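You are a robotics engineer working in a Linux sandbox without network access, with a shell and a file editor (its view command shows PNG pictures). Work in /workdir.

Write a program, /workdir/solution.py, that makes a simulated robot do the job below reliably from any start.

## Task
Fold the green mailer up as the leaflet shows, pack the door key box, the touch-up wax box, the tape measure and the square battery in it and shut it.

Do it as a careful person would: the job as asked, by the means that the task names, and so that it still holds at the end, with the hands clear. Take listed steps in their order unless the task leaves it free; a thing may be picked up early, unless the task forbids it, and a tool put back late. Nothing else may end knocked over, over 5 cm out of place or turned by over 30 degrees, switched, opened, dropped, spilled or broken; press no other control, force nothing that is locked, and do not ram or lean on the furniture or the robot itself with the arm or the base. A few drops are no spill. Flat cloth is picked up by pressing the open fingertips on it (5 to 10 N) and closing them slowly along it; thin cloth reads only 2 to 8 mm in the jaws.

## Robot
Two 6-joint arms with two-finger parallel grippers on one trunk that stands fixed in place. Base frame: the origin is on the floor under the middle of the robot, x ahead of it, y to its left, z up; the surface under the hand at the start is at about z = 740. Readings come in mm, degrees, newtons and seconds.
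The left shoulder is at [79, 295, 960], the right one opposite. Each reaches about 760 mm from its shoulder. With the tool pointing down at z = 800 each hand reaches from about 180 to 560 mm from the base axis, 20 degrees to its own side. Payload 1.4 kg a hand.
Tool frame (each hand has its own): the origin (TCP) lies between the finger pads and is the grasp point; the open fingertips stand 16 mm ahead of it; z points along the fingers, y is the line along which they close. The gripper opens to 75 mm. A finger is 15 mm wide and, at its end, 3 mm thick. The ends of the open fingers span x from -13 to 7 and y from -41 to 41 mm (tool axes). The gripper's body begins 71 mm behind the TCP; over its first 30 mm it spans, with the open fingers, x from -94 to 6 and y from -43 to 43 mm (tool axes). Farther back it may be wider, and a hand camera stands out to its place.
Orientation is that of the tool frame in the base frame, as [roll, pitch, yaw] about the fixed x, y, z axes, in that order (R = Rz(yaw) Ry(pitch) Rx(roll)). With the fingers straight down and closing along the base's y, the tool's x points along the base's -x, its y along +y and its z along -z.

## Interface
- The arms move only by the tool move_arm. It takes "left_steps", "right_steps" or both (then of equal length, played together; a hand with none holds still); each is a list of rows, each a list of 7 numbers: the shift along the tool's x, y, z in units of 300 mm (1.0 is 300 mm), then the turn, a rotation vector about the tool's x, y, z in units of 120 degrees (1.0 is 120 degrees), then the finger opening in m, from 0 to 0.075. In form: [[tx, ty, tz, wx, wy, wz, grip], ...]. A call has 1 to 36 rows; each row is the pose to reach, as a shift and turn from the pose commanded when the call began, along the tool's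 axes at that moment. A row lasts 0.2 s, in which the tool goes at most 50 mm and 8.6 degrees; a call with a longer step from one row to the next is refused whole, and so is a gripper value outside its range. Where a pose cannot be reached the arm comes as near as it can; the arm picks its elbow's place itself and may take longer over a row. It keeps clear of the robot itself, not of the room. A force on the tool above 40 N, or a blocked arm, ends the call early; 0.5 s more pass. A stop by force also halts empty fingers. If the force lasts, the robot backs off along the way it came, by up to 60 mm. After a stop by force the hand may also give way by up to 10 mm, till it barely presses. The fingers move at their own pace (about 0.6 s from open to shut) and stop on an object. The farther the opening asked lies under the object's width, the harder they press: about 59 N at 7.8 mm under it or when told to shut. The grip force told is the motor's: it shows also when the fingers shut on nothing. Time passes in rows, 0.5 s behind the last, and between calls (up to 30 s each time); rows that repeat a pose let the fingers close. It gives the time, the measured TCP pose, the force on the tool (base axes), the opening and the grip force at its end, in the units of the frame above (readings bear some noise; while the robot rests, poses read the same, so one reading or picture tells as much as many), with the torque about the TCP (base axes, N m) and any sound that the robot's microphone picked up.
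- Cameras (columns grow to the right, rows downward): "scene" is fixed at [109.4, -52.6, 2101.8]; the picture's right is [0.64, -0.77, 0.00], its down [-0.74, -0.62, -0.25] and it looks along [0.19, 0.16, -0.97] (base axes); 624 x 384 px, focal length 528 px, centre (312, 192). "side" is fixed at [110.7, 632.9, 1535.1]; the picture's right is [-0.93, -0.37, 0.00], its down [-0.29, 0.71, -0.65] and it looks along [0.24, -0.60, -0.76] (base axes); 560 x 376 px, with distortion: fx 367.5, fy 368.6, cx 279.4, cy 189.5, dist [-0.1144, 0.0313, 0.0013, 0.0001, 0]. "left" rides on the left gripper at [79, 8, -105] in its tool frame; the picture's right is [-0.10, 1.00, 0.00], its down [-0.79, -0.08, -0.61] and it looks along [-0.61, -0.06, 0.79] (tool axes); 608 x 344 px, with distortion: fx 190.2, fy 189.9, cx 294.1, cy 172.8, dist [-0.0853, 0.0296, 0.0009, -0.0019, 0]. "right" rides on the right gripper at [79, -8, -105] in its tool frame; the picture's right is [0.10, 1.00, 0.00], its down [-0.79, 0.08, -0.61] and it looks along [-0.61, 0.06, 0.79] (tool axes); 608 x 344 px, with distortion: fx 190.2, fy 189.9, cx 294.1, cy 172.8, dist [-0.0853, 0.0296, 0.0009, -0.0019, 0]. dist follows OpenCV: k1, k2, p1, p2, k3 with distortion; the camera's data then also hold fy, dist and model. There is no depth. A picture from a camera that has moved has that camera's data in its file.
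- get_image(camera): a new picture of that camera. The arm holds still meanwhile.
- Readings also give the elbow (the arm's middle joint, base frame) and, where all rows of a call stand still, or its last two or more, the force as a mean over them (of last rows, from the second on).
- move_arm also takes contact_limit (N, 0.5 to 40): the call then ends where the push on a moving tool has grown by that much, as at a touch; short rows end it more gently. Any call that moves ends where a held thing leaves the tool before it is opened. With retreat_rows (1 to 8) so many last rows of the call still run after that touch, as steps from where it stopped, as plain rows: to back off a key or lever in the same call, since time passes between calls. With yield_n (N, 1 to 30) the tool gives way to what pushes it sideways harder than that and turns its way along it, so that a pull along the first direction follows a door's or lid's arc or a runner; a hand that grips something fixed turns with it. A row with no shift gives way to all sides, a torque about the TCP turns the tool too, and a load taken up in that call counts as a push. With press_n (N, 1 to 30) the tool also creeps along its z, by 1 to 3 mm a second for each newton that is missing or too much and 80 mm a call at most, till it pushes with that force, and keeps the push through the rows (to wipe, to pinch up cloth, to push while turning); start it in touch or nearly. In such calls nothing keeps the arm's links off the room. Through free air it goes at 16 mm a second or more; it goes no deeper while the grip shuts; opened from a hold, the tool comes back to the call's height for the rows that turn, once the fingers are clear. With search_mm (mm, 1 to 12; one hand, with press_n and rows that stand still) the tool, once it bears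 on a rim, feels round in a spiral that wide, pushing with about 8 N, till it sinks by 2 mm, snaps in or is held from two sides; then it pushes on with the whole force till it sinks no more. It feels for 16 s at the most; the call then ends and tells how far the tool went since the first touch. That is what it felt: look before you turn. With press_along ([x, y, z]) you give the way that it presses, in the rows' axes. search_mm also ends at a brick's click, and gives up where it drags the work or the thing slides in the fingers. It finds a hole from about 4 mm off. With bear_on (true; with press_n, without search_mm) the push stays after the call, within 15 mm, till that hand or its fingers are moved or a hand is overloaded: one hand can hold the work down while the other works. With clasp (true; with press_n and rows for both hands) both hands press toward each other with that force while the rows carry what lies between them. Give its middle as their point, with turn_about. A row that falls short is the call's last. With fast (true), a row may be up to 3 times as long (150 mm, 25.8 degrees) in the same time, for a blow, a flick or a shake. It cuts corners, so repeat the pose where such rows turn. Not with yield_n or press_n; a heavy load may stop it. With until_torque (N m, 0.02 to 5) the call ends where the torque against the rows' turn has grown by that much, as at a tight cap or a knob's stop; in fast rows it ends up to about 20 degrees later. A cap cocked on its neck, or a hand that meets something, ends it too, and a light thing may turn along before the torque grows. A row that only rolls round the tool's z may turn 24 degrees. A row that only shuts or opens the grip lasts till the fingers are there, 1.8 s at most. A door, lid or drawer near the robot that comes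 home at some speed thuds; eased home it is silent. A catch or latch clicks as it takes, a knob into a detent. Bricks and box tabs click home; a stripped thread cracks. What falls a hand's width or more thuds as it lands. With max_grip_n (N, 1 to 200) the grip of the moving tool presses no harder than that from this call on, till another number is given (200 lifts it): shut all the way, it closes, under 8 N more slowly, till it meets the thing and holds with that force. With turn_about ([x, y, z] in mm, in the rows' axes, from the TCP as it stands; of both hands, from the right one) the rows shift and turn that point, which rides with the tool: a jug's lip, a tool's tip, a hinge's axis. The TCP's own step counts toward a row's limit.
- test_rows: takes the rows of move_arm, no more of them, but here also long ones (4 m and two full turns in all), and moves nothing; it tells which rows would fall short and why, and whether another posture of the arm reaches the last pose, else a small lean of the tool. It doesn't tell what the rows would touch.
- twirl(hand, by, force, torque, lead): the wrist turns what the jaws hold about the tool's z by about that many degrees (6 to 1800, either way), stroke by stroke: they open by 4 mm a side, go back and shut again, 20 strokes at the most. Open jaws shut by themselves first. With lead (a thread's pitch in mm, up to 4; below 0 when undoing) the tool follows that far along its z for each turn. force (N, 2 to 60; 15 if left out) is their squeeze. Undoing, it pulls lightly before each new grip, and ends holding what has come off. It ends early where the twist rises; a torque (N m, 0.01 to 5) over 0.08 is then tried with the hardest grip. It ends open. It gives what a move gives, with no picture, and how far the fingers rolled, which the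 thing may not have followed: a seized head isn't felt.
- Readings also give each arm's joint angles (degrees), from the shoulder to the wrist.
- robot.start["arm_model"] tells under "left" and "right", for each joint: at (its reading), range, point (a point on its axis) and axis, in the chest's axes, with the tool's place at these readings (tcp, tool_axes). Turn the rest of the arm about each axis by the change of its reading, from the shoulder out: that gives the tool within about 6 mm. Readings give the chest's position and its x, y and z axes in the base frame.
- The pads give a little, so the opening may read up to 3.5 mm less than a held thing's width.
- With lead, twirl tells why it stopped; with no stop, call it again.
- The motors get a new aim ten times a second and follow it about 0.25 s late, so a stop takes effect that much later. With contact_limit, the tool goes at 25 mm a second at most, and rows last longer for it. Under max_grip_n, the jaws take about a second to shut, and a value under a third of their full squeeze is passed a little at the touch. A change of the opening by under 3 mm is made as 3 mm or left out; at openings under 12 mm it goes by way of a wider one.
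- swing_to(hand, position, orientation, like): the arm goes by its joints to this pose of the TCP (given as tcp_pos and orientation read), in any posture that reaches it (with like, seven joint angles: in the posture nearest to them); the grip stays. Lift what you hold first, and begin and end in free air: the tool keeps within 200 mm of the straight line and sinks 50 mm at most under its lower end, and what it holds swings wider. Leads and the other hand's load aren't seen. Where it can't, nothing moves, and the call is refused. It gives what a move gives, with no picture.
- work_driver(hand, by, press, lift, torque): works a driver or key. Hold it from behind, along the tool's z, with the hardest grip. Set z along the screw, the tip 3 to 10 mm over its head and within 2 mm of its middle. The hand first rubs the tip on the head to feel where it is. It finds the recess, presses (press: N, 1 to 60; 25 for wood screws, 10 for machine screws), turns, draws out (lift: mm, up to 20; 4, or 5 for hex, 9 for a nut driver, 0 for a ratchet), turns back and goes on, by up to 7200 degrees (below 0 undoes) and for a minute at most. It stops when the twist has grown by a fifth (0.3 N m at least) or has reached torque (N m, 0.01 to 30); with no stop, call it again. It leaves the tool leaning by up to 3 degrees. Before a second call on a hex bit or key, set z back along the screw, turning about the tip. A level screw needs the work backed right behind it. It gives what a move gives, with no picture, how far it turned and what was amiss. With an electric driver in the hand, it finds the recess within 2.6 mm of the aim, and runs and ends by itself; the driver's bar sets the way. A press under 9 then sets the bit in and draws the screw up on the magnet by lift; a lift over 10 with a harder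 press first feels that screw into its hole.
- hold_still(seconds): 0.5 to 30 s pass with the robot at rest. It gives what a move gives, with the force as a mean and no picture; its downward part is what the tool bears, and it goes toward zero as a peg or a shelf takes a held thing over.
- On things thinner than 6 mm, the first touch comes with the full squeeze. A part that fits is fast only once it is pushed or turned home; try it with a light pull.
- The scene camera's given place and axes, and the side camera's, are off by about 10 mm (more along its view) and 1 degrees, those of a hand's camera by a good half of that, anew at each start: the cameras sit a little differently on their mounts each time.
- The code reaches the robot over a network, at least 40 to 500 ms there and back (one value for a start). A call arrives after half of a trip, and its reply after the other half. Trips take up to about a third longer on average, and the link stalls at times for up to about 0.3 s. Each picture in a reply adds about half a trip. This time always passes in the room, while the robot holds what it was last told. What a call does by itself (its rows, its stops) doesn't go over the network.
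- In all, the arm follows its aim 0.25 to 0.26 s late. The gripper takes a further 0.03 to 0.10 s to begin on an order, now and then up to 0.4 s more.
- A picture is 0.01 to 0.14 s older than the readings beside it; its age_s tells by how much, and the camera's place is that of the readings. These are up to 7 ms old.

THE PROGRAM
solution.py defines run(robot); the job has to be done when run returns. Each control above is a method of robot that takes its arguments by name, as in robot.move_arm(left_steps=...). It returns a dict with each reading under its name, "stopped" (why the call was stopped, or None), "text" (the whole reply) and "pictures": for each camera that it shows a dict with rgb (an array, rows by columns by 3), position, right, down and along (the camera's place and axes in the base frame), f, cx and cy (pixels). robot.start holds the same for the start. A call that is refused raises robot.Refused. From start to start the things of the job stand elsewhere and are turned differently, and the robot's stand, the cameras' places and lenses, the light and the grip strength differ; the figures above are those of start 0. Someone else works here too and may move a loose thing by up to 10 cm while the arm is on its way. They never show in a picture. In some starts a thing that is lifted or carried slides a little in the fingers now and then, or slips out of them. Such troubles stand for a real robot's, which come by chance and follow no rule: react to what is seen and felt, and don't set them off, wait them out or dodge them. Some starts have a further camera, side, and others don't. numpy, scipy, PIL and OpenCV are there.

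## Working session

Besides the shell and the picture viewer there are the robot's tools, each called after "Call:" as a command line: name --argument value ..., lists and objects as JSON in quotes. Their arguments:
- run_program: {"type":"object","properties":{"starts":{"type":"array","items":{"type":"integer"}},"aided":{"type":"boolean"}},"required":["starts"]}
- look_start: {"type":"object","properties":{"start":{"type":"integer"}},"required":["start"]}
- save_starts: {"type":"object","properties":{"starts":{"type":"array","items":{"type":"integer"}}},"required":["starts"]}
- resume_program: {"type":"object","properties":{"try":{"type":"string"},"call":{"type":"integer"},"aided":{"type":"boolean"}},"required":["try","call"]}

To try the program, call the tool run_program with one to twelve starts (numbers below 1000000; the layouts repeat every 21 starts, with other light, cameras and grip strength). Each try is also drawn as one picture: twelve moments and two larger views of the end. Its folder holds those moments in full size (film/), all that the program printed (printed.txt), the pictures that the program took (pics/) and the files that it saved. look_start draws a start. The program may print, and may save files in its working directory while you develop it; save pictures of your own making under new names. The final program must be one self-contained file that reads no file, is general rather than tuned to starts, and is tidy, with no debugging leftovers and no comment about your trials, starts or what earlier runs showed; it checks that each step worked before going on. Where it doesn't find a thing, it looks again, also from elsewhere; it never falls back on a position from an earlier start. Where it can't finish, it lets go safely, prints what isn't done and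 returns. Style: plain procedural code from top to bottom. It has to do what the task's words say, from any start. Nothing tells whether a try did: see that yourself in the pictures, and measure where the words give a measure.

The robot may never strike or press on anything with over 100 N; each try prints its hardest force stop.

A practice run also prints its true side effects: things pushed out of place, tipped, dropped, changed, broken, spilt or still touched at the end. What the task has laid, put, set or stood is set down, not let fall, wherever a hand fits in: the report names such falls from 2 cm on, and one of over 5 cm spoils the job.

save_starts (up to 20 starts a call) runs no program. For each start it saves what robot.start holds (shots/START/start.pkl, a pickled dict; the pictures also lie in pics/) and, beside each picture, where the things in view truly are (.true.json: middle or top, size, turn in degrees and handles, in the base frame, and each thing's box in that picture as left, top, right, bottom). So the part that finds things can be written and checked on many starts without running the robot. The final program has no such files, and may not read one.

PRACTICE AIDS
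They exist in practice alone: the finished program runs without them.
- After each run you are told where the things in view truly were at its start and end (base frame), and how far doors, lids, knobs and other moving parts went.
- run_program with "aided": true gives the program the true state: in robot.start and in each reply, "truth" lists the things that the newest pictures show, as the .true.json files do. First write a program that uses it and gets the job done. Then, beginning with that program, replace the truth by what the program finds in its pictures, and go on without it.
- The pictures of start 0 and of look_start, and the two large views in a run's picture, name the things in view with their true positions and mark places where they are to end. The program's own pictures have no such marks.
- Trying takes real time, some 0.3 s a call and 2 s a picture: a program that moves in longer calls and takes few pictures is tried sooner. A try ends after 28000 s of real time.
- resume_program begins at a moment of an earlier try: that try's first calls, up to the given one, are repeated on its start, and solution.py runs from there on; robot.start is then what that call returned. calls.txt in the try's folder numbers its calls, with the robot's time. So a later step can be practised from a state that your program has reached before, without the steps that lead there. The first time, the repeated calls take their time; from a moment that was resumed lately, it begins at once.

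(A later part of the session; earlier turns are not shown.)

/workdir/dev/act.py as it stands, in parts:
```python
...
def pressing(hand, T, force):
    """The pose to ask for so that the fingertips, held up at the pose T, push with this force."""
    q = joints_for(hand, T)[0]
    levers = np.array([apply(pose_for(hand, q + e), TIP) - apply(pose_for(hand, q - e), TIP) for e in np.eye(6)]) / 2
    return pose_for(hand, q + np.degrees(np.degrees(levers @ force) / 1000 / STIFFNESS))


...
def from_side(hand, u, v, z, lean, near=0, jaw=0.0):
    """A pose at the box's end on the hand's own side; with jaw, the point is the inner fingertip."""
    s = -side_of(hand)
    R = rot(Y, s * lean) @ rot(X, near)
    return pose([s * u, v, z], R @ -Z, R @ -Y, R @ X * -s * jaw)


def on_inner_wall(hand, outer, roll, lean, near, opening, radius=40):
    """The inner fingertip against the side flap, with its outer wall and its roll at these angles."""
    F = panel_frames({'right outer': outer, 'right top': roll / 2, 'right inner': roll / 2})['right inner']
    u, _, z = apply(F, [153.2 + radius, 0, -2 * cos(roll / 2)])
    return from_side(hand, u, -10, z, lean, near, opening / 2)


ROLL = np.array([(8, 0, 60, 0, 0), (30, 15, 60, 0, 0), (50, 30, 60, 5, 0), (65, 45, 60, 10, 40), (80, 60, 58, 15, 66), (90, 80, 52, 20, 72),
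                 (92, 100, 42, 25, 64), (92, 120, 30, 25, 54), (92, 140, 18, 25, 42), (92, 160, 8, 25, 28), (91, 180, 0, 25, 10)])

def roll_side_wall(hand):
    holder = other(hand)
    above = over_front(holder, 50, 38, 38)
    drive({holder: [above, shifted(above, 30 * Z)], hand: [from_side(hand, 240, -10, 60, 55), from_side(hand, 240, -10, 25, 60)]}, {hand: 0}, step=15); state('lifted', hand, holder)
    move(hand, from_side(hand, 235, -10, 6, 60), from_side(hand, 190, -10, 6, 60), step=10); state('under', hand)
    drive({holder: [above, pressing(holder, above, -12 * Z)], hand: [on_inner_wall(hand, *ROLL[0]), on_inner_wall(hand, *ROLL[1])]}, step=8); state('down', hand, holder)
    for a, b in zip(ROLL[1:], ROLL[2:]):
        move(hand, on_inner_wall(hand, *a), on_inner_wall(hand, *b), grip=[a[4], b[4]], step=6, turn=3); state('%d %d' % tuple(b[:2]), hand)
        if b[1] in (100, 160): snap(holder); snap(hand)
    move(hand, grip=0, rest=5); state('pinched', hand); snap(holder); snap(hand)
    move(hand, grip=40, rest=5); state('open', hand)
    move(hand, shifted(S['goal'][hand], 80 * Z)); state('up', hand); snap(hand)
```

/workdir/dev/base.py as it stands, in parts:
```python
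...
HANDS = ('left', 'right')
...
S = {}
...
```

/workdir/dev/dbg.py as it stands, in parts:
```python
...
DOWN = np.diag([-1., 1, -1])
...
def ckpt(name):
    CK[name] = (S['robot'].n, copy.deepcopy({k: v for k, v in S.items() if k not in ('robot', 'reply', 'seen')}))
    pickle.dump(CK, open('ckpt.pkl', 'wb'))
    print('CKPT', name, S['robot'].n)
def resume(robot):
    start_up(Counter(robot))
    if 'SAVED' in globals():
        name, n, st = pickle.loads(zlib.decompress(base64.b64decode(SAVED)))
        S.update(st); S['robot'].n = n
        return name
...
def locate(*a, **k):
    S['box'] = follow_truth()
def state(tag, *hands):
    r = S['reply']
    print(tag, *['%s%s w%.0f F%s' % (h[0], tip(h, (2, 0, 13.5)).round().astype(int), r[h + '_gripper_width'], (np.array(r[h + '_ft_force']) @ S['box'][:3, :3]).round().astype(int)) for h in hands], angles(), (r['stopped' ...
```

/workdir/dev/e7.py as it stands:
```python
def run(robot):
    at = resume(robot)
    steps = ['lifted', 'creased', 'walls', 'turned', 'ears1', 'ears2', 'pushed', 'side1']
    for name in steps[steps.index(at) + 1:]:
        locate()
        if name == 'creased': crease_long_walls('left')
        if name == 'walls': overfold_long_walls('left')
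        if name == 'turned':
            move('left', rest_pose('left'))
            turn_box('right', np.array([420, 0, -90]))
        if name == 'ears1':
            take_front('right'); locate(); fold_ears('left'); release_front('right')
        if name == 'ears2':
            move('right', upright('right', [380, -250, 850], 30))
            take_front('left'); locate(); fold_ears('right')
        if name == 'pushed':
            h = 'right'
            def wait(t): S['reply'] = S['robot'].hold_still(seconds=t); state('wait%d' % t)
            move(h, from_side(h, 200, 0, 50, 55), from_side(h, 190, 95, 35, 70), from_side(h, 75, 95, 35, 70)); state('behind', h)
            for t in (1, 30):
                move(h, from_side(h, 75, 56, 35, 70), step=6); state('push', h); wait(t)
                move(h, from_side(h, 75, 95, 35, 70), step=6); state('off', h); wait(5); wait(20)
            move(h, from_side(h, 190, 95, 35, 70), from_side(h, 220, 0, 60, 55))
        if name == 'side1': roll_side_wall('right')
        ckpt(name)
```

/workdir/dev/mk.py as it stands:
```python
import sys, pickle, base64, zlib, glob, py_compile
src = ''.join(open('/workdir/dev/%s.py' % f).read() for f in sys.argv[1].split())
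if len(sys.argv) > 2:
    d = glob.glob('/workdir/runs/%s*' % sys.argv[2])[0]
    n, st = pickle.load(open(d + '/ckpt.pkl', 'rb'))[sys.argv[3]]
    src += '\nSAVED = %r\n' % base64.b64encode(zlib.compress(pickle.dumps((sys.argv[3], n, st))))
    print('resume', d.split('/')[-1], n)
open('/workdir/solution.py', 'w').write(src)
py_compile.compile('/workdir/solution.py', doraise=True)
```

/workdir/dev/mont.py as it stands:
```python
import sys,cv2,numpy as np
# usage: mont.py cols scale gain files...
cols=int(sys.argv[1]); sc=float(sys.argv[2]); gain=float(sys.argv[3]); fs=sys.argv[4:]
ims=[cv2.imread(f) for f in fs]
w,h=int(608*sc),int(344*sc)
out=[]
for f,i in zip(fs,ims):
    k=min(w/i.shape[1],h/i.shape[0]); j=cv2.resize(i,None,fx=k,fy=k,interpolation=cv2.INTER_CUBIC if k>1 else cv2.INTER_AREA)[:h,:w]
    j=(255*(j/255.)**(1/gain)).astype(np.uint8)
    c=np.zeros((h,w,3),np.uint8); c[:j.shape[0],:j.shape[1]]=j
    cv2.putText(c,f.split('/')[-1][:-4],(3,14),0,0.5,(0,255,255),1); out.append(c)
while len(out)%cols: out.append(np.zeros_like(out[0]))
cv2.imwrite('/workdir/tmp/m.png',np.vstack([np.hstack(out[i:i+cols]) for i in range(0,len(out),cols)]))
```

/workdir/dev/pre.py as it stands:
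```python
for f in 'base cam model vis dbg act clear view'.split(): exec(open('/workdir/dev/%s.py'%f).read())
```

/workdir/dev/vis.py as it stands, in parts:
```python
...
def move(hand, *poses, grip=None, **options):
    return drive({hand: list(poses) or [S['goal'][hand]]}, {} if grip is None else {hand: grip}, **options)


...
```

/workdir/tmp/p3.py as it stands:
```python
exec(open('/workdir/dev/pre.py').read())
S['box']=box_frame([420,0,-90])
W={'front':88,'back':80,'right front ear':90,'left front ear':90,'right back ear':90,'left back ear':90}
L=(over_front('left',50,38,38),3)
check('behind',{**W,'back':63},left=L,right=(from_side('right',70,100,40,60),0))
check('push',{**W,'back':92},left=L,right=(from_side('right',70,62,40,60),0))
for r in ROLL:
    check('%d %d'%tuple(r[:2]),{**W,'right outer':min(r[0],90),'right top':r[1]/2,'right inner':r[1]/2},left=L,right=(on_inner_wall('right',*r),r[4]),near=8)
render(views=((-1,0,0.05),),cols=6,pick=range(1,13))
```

Call:
resume_program --try "023_start11" --call 92 --aided true

```text
start 11: the program ran to its end; ended at 457 s after 34 calls; force stops 0; side effects: welcome box front is still touched; picture: runs/024_start11/film.png
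truly, at the start (base frame, mm): green mailer middle [469.0, 137.0, 741.0], turned 179.0 degrees; door key box middle [395.0, 387.0, 748.0], turned 0.0 degrees; green mailer inside top [469.0, 133.0, 743.0], turned 179.0 degrees; touch-up wax box middle [521.0, 399.0, 748.0], turned 165.0 degrees; tape measure middle [532.0, -152.0, 748.0], turned 99.0 degrees; square battery middle [340.0, -327.0, 748.0], turned -6.0 degrees; green mailer right front ear middle [362.0, 221.0, 741.0], turned to -0.0 degrees (shut 90.0, open 0.0); green mailer right inner wall middle [287.0, 140.0, 741.0], turned to 0.0 degrees (shut 90.0, open 0.0); green mailer right wall top middle [319.0, 140.0, 741.0], turned to 0.0 degrees (shut 90.0, open 0.0); green mailer right outer wall middle [351.0, 139.0, 741.0], turned to 0.0 degrees (shut 90.0, open 0.0); green mailer front wall middle [471.0, 219.0, 741.0], turned to -0.0 degrees (shut 90.0, open 0.0); green mailer right back ear middle [358.0, 57.0, 741.0], turned to 0.0 degrees (shut 90.0, open 0.0); green mailer back wall middle [467.0, 53.0, 741.0], turned to 0.0 degrees (shut 90.0, open 0.0); green mailer left front ear middle [579.0, 216.0, 741.0], turned to -0.0 degrees (shut 90.0, open 0.0); green mailer right lid wing middle [367.0, -26.0, 742.0], turned to -0.0 degrees (shut 90.0, open 0.0); green mailer left outer wall middle [586.0, 134.0, 741.0], turned to -0.0 degrees (shut 90.0, open 0.0)
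truly, at the end (base frame, mm): green mailer middle [424.0, -2.0, 742.0], turned -91.0 degrees; door key box middle [395.0, 387.0, 748.0], turned 0.0 degrees; green mailer inside top [428.0, -2.0, 743.0], turned -91.0 degrees; touch-up wax box middle [521.0, 399.0, 748.0], turned 165.0 degrees; tape measure middle [533.0, -154.0, 748.0], turned 103.0 degrees; square battery middle [340.0, -327.0, 748.0], turned -6.0 degrees; green mailer left front ear middle [395.0, 82.0, 769.0], turned to 94.4 degrees (shut 90.0, open 0.0); green mailer right inner wall middle [423.0, -100.0, 806.0], turned to 61.5 degrees (shut 90.0, open 0.0); green mailer front wall middle [370.0, -1.0, 770.0], turned to 90.0 degrees (shut 90.0, open 0.0); green mailer right wall top middle [423.0, -126.0, 791.0], turned to 40.8 degrees (shut 90.0, open 0.0); green mailer right front ear middle [393.0, -87.0, 769.0], turned to 89.2 degrees (shut 90.0, open 0.0); green mailer right lid wing middle [494.0, -101.0, 851.0], turned to 0.2 degrees (shut 90.0, open 0.0); green mailer right outer wall middle [423.0, -108.0, 764.0], turned to 51.5 degrees (shut 90.0, open 0.0); green mailer right back ear middle [458.0, -88.0, 772.0], turned to 86.7 degrees (shut 90.0, open 0.0); green mailer left outer wall middle [426.0, 116.0, 742.0], turned to 0.6 degrees (shut 90.0, open 0.0); green mailer left back ear middle [460.0, 85.0, 772.0], turned to 84.7 degrees (shut 90.0, open 0.0)
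truly, parts that move: green mailer right front ear turns from 90 (shut) to 0 (open) degrees: -0 at the start, -5.4 to 157.4 on the way, 89.2 at the end; green mailer right inner wall turns from 90 (shut) to 0 (open) degrees: 0 at the start, -0.1 to 110.2 on the way, 61.5 at the end; green mailer right wall top turns from 90 (shut) to 0 (open) degrees: 0 at the start, -0.1 to 75.3 on the way, 40.8 at the end; green mailer right outer wall turns from 90 (shut) to 0 (open) degrees: 0 at the start, 0 to 90.5 on the way, 51.5 at the end; green mailer front wall turns from 90 (shut) to 0 (open) degrees: -0 at the start, -0 to 138.6 on the way, 90 at the end; green mailer right back ear turns from 90 (shut) to 0 (open) degrees: 0 at the start, -1 to 157.2 on the way, 86.7 at the end; green mailer back wall turns from 90 (shut) to 0 (open) degrees: 0 at the start, 0 to 140.2 on the way, 81.5 at the end; green mailer left front ear turns from 90 (shut) to 0 (open) degrees: -0 at the start, -5.4 to 167.1 on the way, 94.4 at the end
w0 F[ 1  8 -5] box(425,-7,1;-91,0) BW=87 FW=89 LBE=85 LFE=94 RBE=89 RFE=89  
wait1 box(425,-7,1;-91,0) BW=87 FW=89 LBE=85 LFE=94 RBE=89 RFE=89  
off r[75 95 36] w0 F[ -2 -11   3] box(425,-7,1;-91,0) BW=82 FW=89 LBE=85 LFE=94 LWT=1 RBE=89  
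wait5 box(425,-7,1;-91,0) BW=82 FW=89 LBE=85 LFE=94 LWT=1 RBE=89  
wait20 box(425,-7,1;-91,0) BW=82 FW=89 LBE=85 LFE=94 LWT=1 RBE=89  
push r[76 56 30] w0 F[ 3  9 -4] box(425,-7,1;-91,0) BW=88 FW=89 LBE=85 LFE=94 RBE=89 RFE=89  
wait30 box(425,-7,1;-91,1) BW=88 FW=90 LBE=85 LFE=94 RBE=89 RFE=89  
off r[75 96 35] w0 F[ -2 -11   4] box(425,-7,1;-91,0) BW=82 FW=89 LBE=85 LFE=94 RBE=89  
wait5 box(425,-7,1;-91,0) BW=82 FW=89 LBE=85 LFE=94 RBE=89  
wait20 box(425,-7,1;-91,0) BW=82 FW=89 LBE=85 LFE=94 RBE=89  
CKPT pushed 104
lifted r[242 -13  23] w0 F[-4 -5  3] l[-50 -53  65] w3 F[ 2 -1 -3] box(423,-8,13;-92,12) BW=79 FW=78 LBE=85 LFE=94 RFE=89  
under r[195 -12   0] w0 F[ 4  6 -4] box(422,5,12;-90,9) BW=79 FW=82 LBE=85 LFE=94 RFE=89 ROW=2  
down r[178 -11  53] w0 F[ 3  5 -4] l[-58 -56  38] w3 F[-3 -1 17] box(424,-1,1;-90,0) FW=90 LBE=85 LFE=94 RBE=89 RFE=89 RIW=8 ROW=24 RWT=9  
50 30 r[142 -12  84] w0 F[ 3  5 -3] box(424,-1,1;-90,0) FW=90 LBE=85 LFE=94 RBE=89 RFE=89 RIW=7 ROW=52 RWT=8  
65 45 r[114 -12  78] w40 F[ 3  6 -4] box(424,-1,1;-90,0) FW=90 LBE=85 LFE=94 RBE=89 RFE=89 RIW=6 ROW=76 RWT=7  
80 60 r[ 88 -13  62] w66 F[2 2 1] box(424,-1,1;-90,0) FW=90 LBE=85 LFE=94 RBE=90 RFE=90 RIW=12 ROW=90 RWT=16  
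90 80 r[ 68 -10  47] w72 F[ 2  5 -2] box(424,-1,1;-90,0) FW=90 LBE=85 LFE=94 RBE=93 RFE=90 RIW=12 ROW=90 RWT=57  
92 100 r[64 -7 42] w64 F[ 1  3 -1] box(424,-1,0;-90,0) FW=90 LBE=85 LFE=94 RBE=96 RFE=90 RIW=18 ROW=90 RWT=70  
92 120 r[64 -4 37] w53 F[ 1 -1  0] box(424,-1,1;-90,0) FW=90 LBE=85 LFE=94 RBE=97 RFE=90 RIW=34 ROW=90 RWT=75  
92 140 r[67 -4 33] w41 F[ 2 -3  3] box(424,-1,1;-90,0) BW=80 FW=90 LBE=85 LFE=94 RBE=95 RFE=90 RIW=56 ROW=90 RWT=73  
92 160 r[72 -4 29] w28 F[ 3 -5  3] box(424,-1,1;-90,0) BW=80 FW=90 LBE=85 LFE=94 RBE=89 RFE=89 RIW=79 ROW=88 RWT=72  
91 180 r[79 -4 27] w11 F[ 4 -4  4] box(424,-1,0;-91,0) FW=90 LBE=85 LFE=94 RBE=90 RFE=90 RIW=106 ROW=90 RWT=70  
pinched r[80 -4 27] w9 F[ 0 -1  6] box(424,-1,1;-91,0) FW=90 LBE=85 LFE=94 RBE=90 RFE=90 RIW=110 ROW=90 RWT=70  
open r[79 -7 24] w40 F[-1 -1  3] box(424,-2,1;-91,0) BW=82 FW=90 LBE=85 LFE=94 RBE=89 RFE=89 RIW=94 ROW=88 RWT=61  
up r[84 -8 97] w40 F[ 1 -1 -3] box(424,-2,1;-91,0) FW=90 LBE=85 LFE=94 RBE=87 RFE=89 RIW=62 ROW=52 RWT=41  
CKPT side1 126
```

```bash
cd /workdir
ls runs/024_start11/pics/*.png; python3 dev/mont.py 2 1.2 0.6 $(ls runs/024_start11/pics/*.png | tail -5 | head -4)
```

```text
runs/024_start11/pics/152_left.png
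runs/024_start11/pics/153_right.png
runs/024_start11/pics/157_left.png
runs/024_start11/pics/158_right.png
runs/024_start11/pics/161_left.png
runs/024_start11/pics/162_right.png
runs/024_start11/pics/165_right.png
```

View /workdir/tmp/m.png

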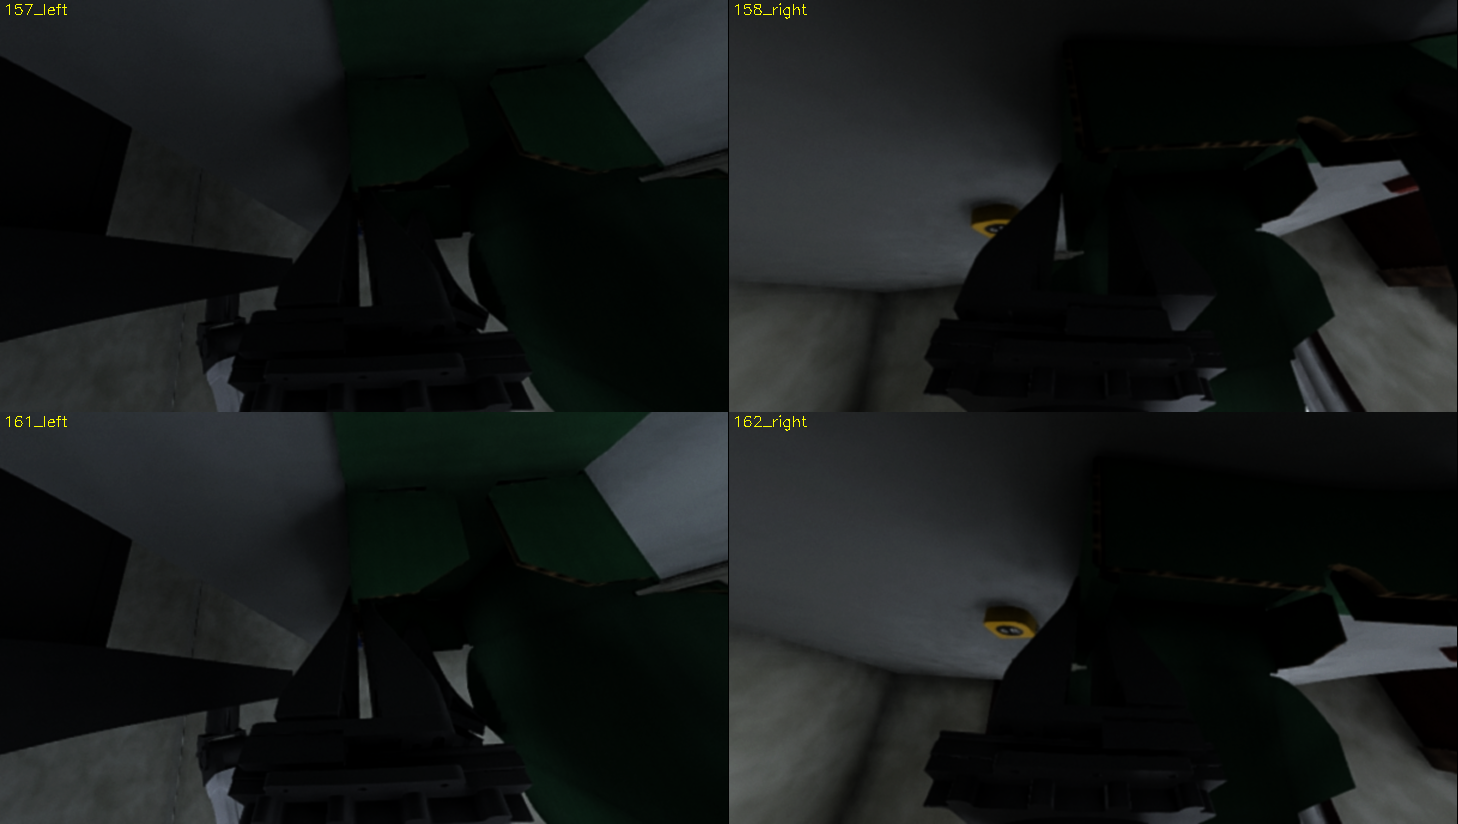

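```bash
cd /workdir; python3 - <<'E'
s=open('dev/act.py').read()
i=s.index('    for a, b in zip(ROLL[1:], ROLL[2:]):')
s=s[:i]+'''    move(hand, *[on_inner_wall(hand, *r) for r in ROLL[1:-1]], grip=ROLL[1:-1, 4], step=6, turn=3); state('rolled', hand)


def seat_side_wall(hand):
    T = from_side(hand, 84.5, -5, 34, 0, 25)
    move(hand, T, grip=20, step=4, max_grip_n=12); state('raised', hand)
    move(hand, grip=0, rest=5); state('pinched', hand)
    for force in (10, 20, 30):
        move(hand, pressing(hand, T, -force * Z), step=5, rest=2); state('down %d' % force, hand)
    print(S['reply']['text'][-400:], [k for k in S['reply'] if not k.startswith(HANDS)])
    ckpt('pressed')
    move(hand, T, step=8)
    move(hand, grip=24, rest=5); state('open', hand)
'''
open('dev/act.py','w').write(s)
s=open('dev/e7.py').read()
s=s.replace("'side1']","'rolled', 'side1']").replace("if name == 'side1': roll_side_wall('right')","if name == 'rolled': roll_side_wall('right')\n        if name == 'side1': seat_side_wall('right')")
open('dev/e7.py','w').write(s)
s=open('dev/dbg.py').read()
s=s.replace("r.get('sound') or '', *['SHORT","*re.findall(r'[^\\n]*(?:click|thud|crack|[Ss]ound|hear)[^\\n]*', r['text'])[:1], *['SHORT")
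open('dev/dbg.py','w').write(s)
E
python3 dev/mk.py "base cam model vis dbg act e7" 024 pushed
```

```text
resume 024_start11 104
```

Call:
resume_program --try "024_start11" --call 104 --aided true

```text
start 11: the program ran to its end; ended at 457 s after 12 calls; force stops 0; side effects: welcome box front is still touched; welcome box right side is still touched; welcome box right inner is still touched; picture: runs/025_start11/film.png
truly, at the start (base frame, mm): green mailer middle [469.0, 137.0, 741.0], turned 179.0 degrees; door key box middle [395.0, 387.0, 748.0], turned 0.0 degrees; green mailer inside top [469.0, 133.0, 743.0], turned 179.0 degrees; touch-up wax box middle [521.0, 399.0, 748.0], turned 165.0 degrees; tape measure middle [532.0, -152.0, 748.0], turned 99.0 degrees; square battery middle [340.0, -327.0, 748.0], turned -6.0 degrees; green mailer right front ear middle [362.0, 221.0, 741.0], turned to -0.0 degrees (shut 90.0, open 0.0); green mailer right inner wall middle [287.0, 140.0, 741.0], turned to 0.0 degrees (shut 90.0, open 0.0); green mailer right wall top middle [319.0, 140.0, 741.0], turned to 0.0 degrees (shut 90.0, open 0.0); green mailer right outer wall middle [351.0, 139.0, 741.0], turned to 0.0 degrees (shut 90.0, open 0.0); green mailer front wall middle [471.0, 219.0, 741.0], turned to -0.0 degrees (shut 90.0, open 0.0); green mailer right back ear middle [358.0, 57.0, 741.0], turned to 0.0 degrees (shut 90.0, open 0.0); green mailer back wall middle [467.0, 53.0, 741.0], turned to 0.0 degrees (shut 90.0, open 0.0); green mailer left front ear middle [579.0, 216.0, 741.0], turned to -0.0 degrees (shut 90.0, open 0.0); green mailer right lid wing middle [367.0, -26.0, 742.0], turned to -0.0 degrees (shut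 90.0, open 0.0); green mailer left outer wall middle [586.0, 134.0, 741.0], turned to -0.0 degrees (shut 90.0, open 0.0)
truly, at the end (base frame, mm): green mailer middle [423.0, -5.0, 742.0], turned -92.0 degrees; door key box middle [395.0, 387.0, 748.0], turned 0.0 degrees; green mailer inside top [427.0, -5.0, 743.0], turned -92.0 degrees; touch-up wax box middle [521.0, 399.0, 748.0], turned 165.0 degrees; tape measure middle [533.0, -154.0, 748.0], turned 103.0 degrees; square battery middle [340.0, -327.0, 748.0], turned -6.0 degrees; green mailer right inner wall middle [421.0, -77.0, 778.0], turned to 102.1 degrees (shut 90.0, open 0.0); green mailer right outer wall middle [420.0, -94.0, 771.0], turned to 88.6 degrees (shut 90.0, open 0.0); green mailer right wall top middle [420.0, -92.0, 802.0], turned to 54.7 degrees (shut 90.0, open 0.0); green mailer right front ear middle [390.0, -89.0, 769.0], turned to 89.4 degrees (shut 90.0, open 0.0); green mailer right back ear middle [455.0, -91.0, 773.0], turned to 89.2 degrees (shut 90.0, open 0.0); green mailer left front ear middle [395.0, 79.0, 769.0], turned to 94.4 degrees (shut 90.0, open 0.0); green mailer front wall middle [369.0, -3.0, 770.0], turned to 89.2 degrees (shut 90.0, open 0.0); green mailer left outer wall middle [427.0, 113.0, 742.0], turned to 1.0 degrees (shut 90.0, open 0.0); green mailer left back ear middle [461.0, 81.0, 773.0], turned to 84.7 degrees (shut 90.0, open 0.0); green mailer back wall middle [482.0, -7.0, 770.0], turned to 81.1 degrees (shut 90.0, open 0.0)
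truly, parts that move: green mailer right front ear turns from 90 (shut) to 0 (open) degrees: -0 at the start, -0 to 89.7 on the way, 89.4 at the end; green mailer right inner wall turns from 90 (shut) to 0 (open) degrees: 0 at the start, 0 to 115.4 on the way, 102.1 at the end; green mailer right wall top turns from 90 (shut) to 0 (open) degrees: 0 at the start, 0 to 72.7 on the way, 54.7 at the end; green mailer right outer wall turns from 90 (shut) to 0 (open) degrees: 0 at the start, 0 to 90.2 on the way, 88.6 at the end; green mailer front wall turns from 90 (shut) to 0 (open) degrees: -0 at the start, -0 to 91.5 on the way, 89.2 at the end; green mailer right back ear turns from 90 (shut) to 0 (open) degrees: 0 at the start, 0 to 96 on the way, 89.2 at the end; green mailer back wall turns from 90 (shut) to 0 (open) degrees: 0 at the start, 0 to 87.9 on the way, 81.1 at the end; green mailer left front ear turns from 90 (shut) to 0 (open) degrees: -0 at the start, -0 to 94.5 on the way, 94.4 at the end
lifted r[241 -13  22] w0 F[-4 -5  3] l[-50 -53  65] w3 F[ 0 -1 -4] box(423,-8,13;-92,12) BW=79 FW=77 LBE=85 LFE=94 RFE=89 
under r[195 -12  -1] w0 F[ 5  6 -4] box(422,5,13;-90,9) BW=79 FW=82 LBE=85 LFE=94 RFE=89 ROW=2 
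down r[177 -12  53] w0 F[ 3  5 -5] l[-58 -55  38] w3 F[-2  2 17] box(425,-1,1;-91,0) FW=90 LBE=85 LFE=94 RBE=89 RFE=89 RIW=8 ROW=25 RWT=9 
rolled r[72 -4 29] w28 F[ 4 -4  2] box(425,-1,1;-91,0) BW=80 FW=90 LBE=85 LFE=94 RBE=89 RFE=89 RIW=81 ROW=88 RWT=70 
CKPT rolled 109
raised r[81 -5 33] w20 F[ 5 -4  1] box(425,-1,2;-91,2) FW=92 LBE=85 LFE=94 RBE=89 RFE=89 RIW=94 ROW=89 RWT=68 
pinched r[87 -5 34] w10 F[ 3 -4  0] box(425,-1,2;-91,2) FW=91 LBE=85 LFE=94 RBE=90 RFE=90 RIW=112 ROW=90 RWT=66 
down 10 r[85 -7 30] w9 F[ 0  1 10] box(425,-1,0;-91,0) FW=90 LBE=85 LFE=94 RBE=90 RFE=90 RIW=115 ROW=90 RWT=64 
down 20 r[ 87 -14  12] w9 F[-1  3 10] box(425,-2,0;-91,0) BW=82 FW=90 LBE=85 LFE=94 RBE=90 RFE=90 RIW=115 ROW=90 RWT=65 
down 30 r[ 89 -26   0] w9 F[-1  3 18] box(424,-2,0;-91,0) BW=82 FW=90 LBE=85 LFE=94 RBE=90 RFE=90 RIW=114 ROW=90 RWT=66 
right_mean force: [2.48, 0.55, 16.26]
right_ft_torque: [0.05, -0.22, 0.08]
right_gripper_width: 9.1
right_grasp_force: 7.7
right_joint angles: [34.0, 36.7, 0.0, 110.4, 14.5, 100.3, 28.2]
right_elbow: [207.0, -199.9, 1172.0]
right joints allow a turn about the tool's z of: [90.0, -150.0]
chest position: [-0.4, 0.2, 959.9]
chest axes: [[1.0, 0.0, 0.0003], [0.0, 1.0, -0.0001], [-0.0003, 0.0001, 1.0]] ['stopped', 'text', 'clock', 'chest position', 'chest axes', 'truth', 'pictures']
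CKPT pressed 114
open r[83 -8 31] w24 F[0 1 0] box(423,-5,1;-92,0) BW=81 FW=89 LBE=85 LFE=94 LOW=1 RBE=89 RFE=89 RIW=102 ROW=89 RWT=55 
CKPT side1 116
```

```bash
cd /workdir
python3 - <<'E'
s=open('dev/act.py').read()
i=s.index('ROLL = '); j=s.index('def roll_side_wall')
s=s[:i]+'''ROLL = np.array([(8, 0, 60, 0, 0), (30, 15, 60, 0, 0), (50, 30, 60, 5, 0), (65, 45, 60, 10, 40), (80, 60, 58, 15, 66), (84, 80, 52, 20, 74),
                 (72, 95, 50, 25, 74), (66, 110, 48, 25, 70), (66, 125, 44, 25, 60), (68, 140, 38, 25, 46), (78, 150, 26, 25, 36), (88, 160, 12, 25, 26), (91, 170, 4, 25, 18), (91, 180, 0, 25, 10)])


'''+s[j:]
s=s.replace('''    move(hand, *[on_inner_wall(hand, *r) for r in ROLL[1:-1]], grip=ROLL[1:-1, 4], step=6, turn=3); state('rolled', hand)
''','''    move(hand, *[on_inner_wall(hand, *r) for r in ROLL[1:5]], grip=ROLL[1:5, 4], step=6, turn=3); state('rolled', hand)
''')
i=s.index('def seat_side_wall')
s=s[:i]+'''def seat_side_wall(hand):
    for a, b in zip(ROLL[4:], ROLL[5:]):
        move(hand, on_inner_wall(hand, *a), on_inner_wall(hand, *b), grip=[a[4], b[4]], step=6, turn=3); state('%d %d' % tuple(b[:2]), hand)
    move(hand, grip=0, rest=5); state('pinched', hand)
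    ckpt('pinched')
    move(hand, grip=30, rest=5); state('open', hand)
'''
open('dev/act.py','w').write(s)
E
sed -i "s/^check('behind.*//; s/^check('push.*//; s/^render.*//" tmp/p3.py; python3 tmp/p3.py | sed 's/L m.*R m/R m/' | tail -9; python3 dev/mk.py "base cam model vis dbg act e7" 024 pushed
```

```text
84 80 | R m45 slab104, f+~RI 0, f-~RO 5, pair 97(f+)
72 95 | R m40 slab96, f+~RI 0, pair 109(f+)
66 110 | R m40 slab96, f+~RI 0, pair 114(f+)
66 125 | R m41 slab96, f+~RI 0, pair 113(f+)
68 140 | R m43 slab96, f+~RFE 5, f+~RI 0, pair 115(f+)
78 150 | R m48 slab96, f+~RFE 6, f+~RI 0, f-~RO 4, pair 102(body)
88 160 | R m56 slab96, f+~RI 0, f-~RFE 5, f-~RO 2, pair 80(body)
91 170 | R m61 slab96, f+~RT 6, f+~RI 0, f-~RFE 4, f-~RO 1, f-~RT 5, pair 67(body)
91 180 | R m63 slab96, f+~RFE 4, f+~RO 7, f+~RT 2, f+~RI 0, f-~RFE 3, f-~RO 0, f-~RT 1, f-~RI 7, pair 63(body)
resume 024_start11 104
```

Call:
resume_program --try "024_start11" --call 104 --aided true

```text
start 11: the program ran to its end; ended at 453 s after 15 calls; force stops 0; side effects: welcome box front is still touched; welcome box right inner is still touched; picture: runs/026_start11/film.png
truly, at the start (base frame, mm): green mailer middle [469.0, 137.0, 741.0], turned 179.0 degrees; door key box middle [395.0, 387.0, 748.0], turned 0.0 degrees; green mailer inside top [469.0, 133.0, 743.0], turned 179.0 degrees; touch-up wax box middle [521.0, 399.0, 748.0], turned 165.0 degrees; tape measure middle [532.0, -152.0, 748.0], turned 99.0 degrees; square battery middle [340.0, -327.0, 748.0], turned -6.0 degrees; green mailer right front ear middle [362.0, 221.0, 741.0], turned to -0.0 degrees (shut 90.0, open 0.0); green mailer right inner wall middle [287.0, 140.0, 741.0], turned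 to 0.0 degrees (shut 90.0, open 0.0); green mailer right wall top middle [319.0, 140.0, 741.0], turned to 0.0 degrees (shut 90.0, open 0.0); green mailer right outer wall middle [351.0, 139.0, 741.0], turned to 0.0 degrees (shut 90.0, open 0.0); green mailer front wall middle [471.0, 219.0, 741.0], turned to -0.0 degrees (shut 90.0, open 0.0); green mailer right back ear middle [358.0, 57.0, 741.0], turned to 0.0 degrees (shut 90.0, open 0.0); green mailer back wall middle [467.0, 53.0, 741.0], turned to 0.0 degrees (shut 90.0, open 0.0); green mailer left front ear middle [579.0, 216.0, 741.0], turned to -0.0 degrees (shut 90.0, open 0.0); green mailer right lid wing middle [367.0, -26.0, 742.0], turned to -0.0 degrees (shut 90.0, open 0.0); green mailer left outer wall middle [586.0, 134.0, 741.0], turned to -0.0 degrees (shut 90.0, open 0.0)
truly, at the end (base frame, mm): green mailer middle [424.0, -1.0, 742.0], turned -90.0 degrees; door key box middle [395.0, 387.0, 748.0], turned 0.0 degrees; green mailer inside top [428.0, -1.0, 743.0], turned -90.0 degrees; touch-up wax box middle [521.0, 399.0, 748.0], turned 165.0 degrees; tape measure middle [533.0, -154.0, 748.0], turned 103.0 degrees; square battery middle [340.0, -327.0, 748.0], turned -6.0 degrees; green mailer right inner wall middle [424.0, -73.0, 777.0], turned to 94.7 degrees (shut 90.0, open 0.0); green mailer right outer wall middle [424.0, -90.0, 771.0], turned to 88.4 degrees (shut 90.0, open 0.0); green mailer right wall top middle [424.0, -88.0, 801.0], turned to 62.3 degrees (shut 90.0, open 0.0); green mailer right front ear middle [393.0, -86.0, 769.0], turned to 89.4 degrees (shut 90.0, open 0.0); green mailer right back ear middle [458.0, -87.0, 772.0], turned to 89.1 degrees (shut 90.0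, open 0.0); green mailer left front ear middle [394.0, 82.0, 769.0], turned to 94.4 degrees (shut 90.0, open 0.0); green mailer front wall middle [370.0, -1.0, 770.0], turned to 90.3 degrees (shut 90.0, open 0.0); green mailer left back ear middle [459.0, 86.0, 772.0], turned to 84.7 degrees (shut 90.0, open 0.0); green mailer left outer wall middle [425.0, 116.0, 742.0], turned to 0.6 degrees (shut 90.0, open 0.0); green mailer back wall middle [482.0, -2.0, 770.0], turned to 81.7 degrees (shut 90.0, open 0.0)
truly, parts that move: green mailer right front ear turns from 90 (shut) to 0 (open) degrees: -0 at the start, -0 to 90.3 on the way, 89.4 at the end; green mailer right inner wall turns from 90 (shut) to 0 (open) degrees: 0 at the start, 0 to 110.8 on the way, 94.7 at the end; green mailer right wall top turns from 90 (shut) to 0 (open) degrees: 0 at the start, 0 to 78.2 on the way, 62.3 at the end; green mailer right outer wall turns from 90 (shut) to 0 (open) degrees: 0 at the start, 0 to 90.5 on the way, 88.4 at the end; green mailer front wall turns from 90 (shut) to 0 (open) degrees: -0 at the start, -0 to 90.3 on the way, 90.3 at the end; green mailer right back ear turns from 90 (shut) to 0 (open) degrees: 0 at the start, 0 to 99.3 on the way, 89.1 at the end; green mailer back wall turns from 90 (shut) to 0 (open) degrees: 0 at the start, 0 to 82.4 on the way, 81.7 at the end; green mailer left front ear turns from 90 (shut) to 0 (open) degrees: -0 at the start, -0 to 94.5 on the way, 94.4 at the end
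lifted r[241 -12  22] w0 F[-3 -5  3] l[-49 -53  65] w3 F[ 0 -1 -4] box(423,-8,13;-92,12) BW=79 FW=77 LBE=85 LFE=94 RFE=89 
under r[196 -12   0] w0 F[ 5  5 -4] box(422,6,12;-90,9) BW=78 FW=82 LBE=85 LFE=94 RFE=89 ROW=2 
down r[178 -12  53] w0 F[ 3  5 -5] l[-57 -56  38] w3 F[-2 -1 16] box(424,-1,1;-90,0) FW=90 LBE=85 LFE=94 RBE=89 RFE=89 RIW=8 ROW=24 RWT=9 
rolled r[ 89 -14  61] w66 F[4 1 1] box(424,-1,1;-90,0) FW=90 LBE=85 LFE=94 RBE=90 RFE=90 RIW=12 ROW=90 RWT=15 
CKPT rolled 108
84 80 r[ 76 -11  51] w72 F[ 2  4 -2] box(424,-1,1;-90,0) FW=90 LBE=85 LFE=94 RBE=92 RFE=90 RIW=17 ROW=90 RWT=48 
72 95 r[ 84 -10  52] w72 F[-1  4 -2] box(424,-1,1;-90,0) FW=90 LBE=85 LFE=94 RBE=92 RFE=90 RIW=14 ROW=90 RWT=46 
66 110 r[86 -8 50] w69 F[ 0 -4  4] box(424,-1,0;-90,0) FW=90 LBE=85 LFE=94 RBE=92 RFE=90 RIW=14 ROW=90 RWT=48 
66 125 r[84 -8 45] w60 F[ 1 -2 -1] box(424,-1,0;-90,0) FW=90 LBE=85 LFE=94 RBE=94 RFE=90 RIW=17 ROW=90 RWT=63 
68 140 r[77 -5 44] w46 F[ 0 -1  0] box(424,-1,0;-90,0) FW=90 LBE=85 LFE=94 RBE=99 RFE=90 RIW=19 ROW=90 RWT=78 
78 150 r[77 -3 37] w35 F[ 2 -1  0] box(424,-1,0;-90,0) FW=90 LBE=85 LFE=94 RBE=96 RFE=90 RIW=58 ROW=90 RWT=73 
88 160 r[78 -4 29] w25 F[ 4 -4  3] box(424,-1,1;-90,0) FW=90 LBE=85 LFE=94 RBE=89 RFE=89 RIW=83 ROW=88 RWT=72 
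91 170 r[81 -4 27] w18 F[ 3 -5  4] box(424,-1,0;-90,0) FW=90 LBE=85 LFE=94 RBE=89 RFE=89 RIW=96 ROW=89 RWT=71 
91 180 r[84 -4 26] w12 F[ 5 -3  4] box(424,-1,0;-90,0) FW=90 LBE=85 LFE=94 RBE=90 RFE=90 RIW=104 ROW=90 RWT=71 
pinched r[84 -4 26] w9 F[2 0 6] box(424,-1,0;-90,0) FW=90 LBE=85 LFE=94 RBE=90 RFE=90 RIW=111 ROW=90 RWT=69 
CKPT pinched 118
open r[79 -8 25] w30 F[0 1 3] box(424,-1,1;-90,0) BW=82 FW=90 LBE=85 LFE=94 RBE=89 RFE=89 RIW=95 ROW=88 RWT=62 
CKPT side1 119
```

```bash
cd /workdir
cat > dev/e9.py <<'E'

def run(robot):
    at = resume(robot)
    h = 'right'
    locate()
    for z in (44, 50):
        move(h, grip=14, rest=2)
        move(h, from_side(h, 85, -5, z, 0, 25), step=4, rest=1); state('raised', h)
        move(h, grip=0, rest=3); state('pinched', h)
        for lean in (-10, -20, -30):
            move(h, pressing(h, from_side(h, 85, -5, z, lean, 25), -8 * Z), step=4, turn=3, rest=1); state('lean %d' % lean, h)
        move(h, grip=24, rest=3); state('open', h)
        move(h, from_side(h, 85, -5, z, 0, 25), step=4, turn=3); state('back', h)
E
python3 dev/mk.py "base cam model vis dbg act e9" 026 pinched
```

```text
resume 026_start11 118
```

Call:
resume_program --try "026_start11" --call 118 --aided true

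```text
start 11: the program ran to its end; ended at 482 s after 16 calls; force stops 0; side effects: welcome box front is still touched; welcome box right inner is still touched; picture: runs/027_start11/film.png
truly, at the start (base frame, mm): green mailer middle [469.0, 137.0, 741.0], turned 179.0 degrees; door key box middle [395.0, 387.0, 748.0], turned 0.0 degrees; green mailer inside top [469.0, 133.0, 743.0], turned 179.0 degrees; touch-up wax box middle [521.0, 399.0, 748.0], turned 165.0 degrees; tape measure middle [532.0, -152.0, 748.0], turned 99.0 degrees; square battery middle [340.0, -327.0, 748.0], turned -6.0 degrees; green mailer right front ear middle [362.0, 221.0, 741.0], turned to -0.0 degrees (shut 90.0, open 0.0); green mailer right inner wall middle [287.0, 140.0, 741.0], turned to 0.0 degrees (shut 90.0, open 0.0); green mailer right wall top middle [319.0, 140.0, 741.0], turned to 0.0 degrees (shut 90.0, open 0.0); green mailer right outer wall middle [351.0, 139.0, 741.0], turned to 0.0 degrees (shut 90.0, open 0.0); green mailer front wall middle [471.0, 219.0, 741.0], turned to -0.0 degrees (shut 90.0, open 0.0); green mailer right back ear middle [358.0, 57.0, 741.0], turned to 0.0 degrees (shut 90.0, open 0.0); green mailer back wall middle [467.0, 53.0, 741.0], turned to 0.0 degrees (shut 90.0, open 0.0); green mailer left front ear middle [579.0, 216.0, 741.0], turned to -0.0 degrees (shut 90.0, open 0.0); green mailer right lid wing middle [367.0, -26.0, 742.0], turned to -0.0 degrees (shut 90.0, open 0.0); green mailer left outer wall middle [586.0, 134.0, 741.0], turned to -0.0 degrees (shut 90.0, open 0.0)
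truly, at the end (base frame, mm): green mailer middle [424.0, -3.0, 742.0], turned -91.0 degrees; door key box middle [395.0, 387.0, 748.0], turned 0.0 degrees; green mailer inside top [428.0, -3.0, 743.0], turned -91.0 degrees; touch-up wax box middle [521.0, 399.0, 748.0], turned 165.0 degrees; tape measure middle [533.0, -154.0, 748.0], turned 103.0 degrees; square battery middle [340.0, -327.0, 748.0], turned -6.0 degrees; green mailer right wall top middle [422.0, -88.0, 800.0], turned to 76.6 degrees (shut 90.0, open 0.0); green mailer right inner wall middle [423.0, -85.0, 773.0], turned to 102.5 degrees (shut 90.0, open 0.0); green mailer right outer wall middle [422.0, -92.0, 771.0], turned to 89.7 degrees (shut 90.0, open 0.0); green mailer right front ear middle [392.0, -88.0, 769.0], turned to 89.5 degrees (shut 90.0, open 0.0); green mailer left front ear middle [395.0, 80.0, 769.0], turned to 94.4 degrees (shut 90.0, open 0.0); green mailer right back ear middle [454.0, -89.0, 770.0], turned to 89.5 degrees (shut 90.0, open 0.0); green mailer front wall middle [370.0, -2.0, 770.0], turned to 90.1 degrees (shut 90.0, open 0.0); green mailer right lid wing middle [480.0, -102.0, 853.0], turned to 0.1 degrees (shut 90.0, open 0.0); green mailer left back ear middle [457.0, 83.0, 770.0], turned to 84.7 degrees (shut 90.0, open 0.0); green mailer left outer wall middle [426.0, 114.0, 742.0], turned to 0.7 degrees (shut 90.0, open 0.0)
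truly, parts that move: green mailer right front ear turns from 90 (shut) to 0 (open) degrees: -0 at the start, -0 to 90.3 on the way, 89.5 at the end; green mailer right inner wall turns from 90 (shut) to 0 (open) degrees: 0 at the start, 0 to 114 on the way, 102.5 at the end; green mailer right wall top turns from 90 (shut) to 0 (open) degrees: 0 at the start, 0 to 79.9 on the way, 76.6 at the end; green mailer right outer wall turns from 90 (shut) to 0 (open) degrees: 0 at the start, 0 to 90.5 on the way, 89.7 at the end; green mailer front wall turns from 90 (shut) to 0 (open) degrees: -0 at the start, -0 to 91.5 on the way, 90.1 at the end; green mailer right back ear turns from 90 (shut) to 0 (open) degrees: 0 at the start, 0 to 99.3 on the way, 89.5 at the end; green mailer back wall turns from 90 (shut) to 0 (open) degrees: 0 at the start, 0 to 82.4 on the way, 81.8 at the end; green mailer left front ear turns from 90 (shut) to 0 (open) degrees: -0 at the start, -0 to 94.5 on the way, 94.4 at the end
raised r[85 -9 35] w14 F[ 0 -1 -6] box(424,-1,2;-90,1) FW=92 LBE=85 LFE=94 RBE=89 RFE=90 RIW=107 ROW=90 RWT=64 
pinched r[88 -9 36] w8 F[ 0 -2 -2] box(424,-2,2;-91,1) FW=91 LBE=85 LFE=94 RBE=90 RFE=90 RIW=114 ROW=90 RWT=66 
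lean -10 r[ 85 -13  34] w10 F[ 9 -2  5] box(424,-2,1;-91,0) FW=91 LBE=85 LFE=94 RBE=90 RFE=90 RIW=110 ROW=90 RWT=70 
lean -20 r[ 87 -12  33] w14 F[12 -4  7] box(424,-2,1;-90,1) FW=91 LBE=85 LFE=94 RBE=90 RFE=90 RIW=107 ROW=90 RWT=73 
lean -30 r[ 87 -12  33] w15 F[12 -4  8] box(424,-2,1;-90,1) FW=91 LBE=85 LFE=94 RBE=90 RFE=90 RIW=107 ROW=90 RWT=73  SHORT the arm would meet the other arm; short by 5.0 mm and 4.0 degrees
open r[ 87 -14  27] w24 F[ 5 -4  4] box(424,-2,1;-91,0) FW=91 LBE=85 LFE=94 RBE=90 RFE=90 RIW=108 ROW=90 RWT=67 
back r[ 87 -10  45] w24 F[-4  3 -2] box(424,-2,1;-91,0) FW=90 LBE=85 LFE=94 RBE=89 RFE=89 RIW=92 ROW=88 RWT=58 
raised r[ 88 -10  47] w14 F[-2  0 -5] box(424,-2,1;-91,0) FW=91 LBE=85 LFE=94 RBE=89 RFE=89 RIW=103 ROW=89 RWT=60 
pinched r[ 89 -11  47] w10 F[-1 -3 -1] box(424,-3,1;-91,1) FW=91 LBE=85 LFE=94 RBE=90 RFE=90 RIW=112 ROW=90 RWT=63 
lean -10 r[ 87 -13  44] w9 F[ 2 -2  7] box(424,-3,1;-91,0) FW=90 LBE=85 LFE=94 RBE=90 RFE=90 RIW=110 ROW=90 RWT=70 
lean -20 r[ 86 -13  44] w10 F[ 9 -5  8] box(424,-3,0;-91,0) FW=90 LBE=85 LFE=94 RBE=90 RFE=90 RIW=101 ROW=90 RWT=79 
lean -30 r[ 87 -13  43] w13 F[ 9 -4  9] box(424,-3,0;-91,0) FW=90 LBE=85 LFE=94 RBE=90 RFE=90 RIW=100 ROW=90 RWT=80  heard: click, click
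open r[ 89 -20  29] w24 F[0 0 2] box(424,-3,1;-91,0) FW=90 LBE=85 LFE=94 RBE=90 RFE=90 RIW=101 ROW=90 RWT=78 
back r[ 95 -13  46] w24 F[-4  5 -2] box(424,-3,1;-91,0) FW=90 LBE=85 LFE=94 RBE=90 RFE=90 RIW=102 ROW=90 RWT=77
```

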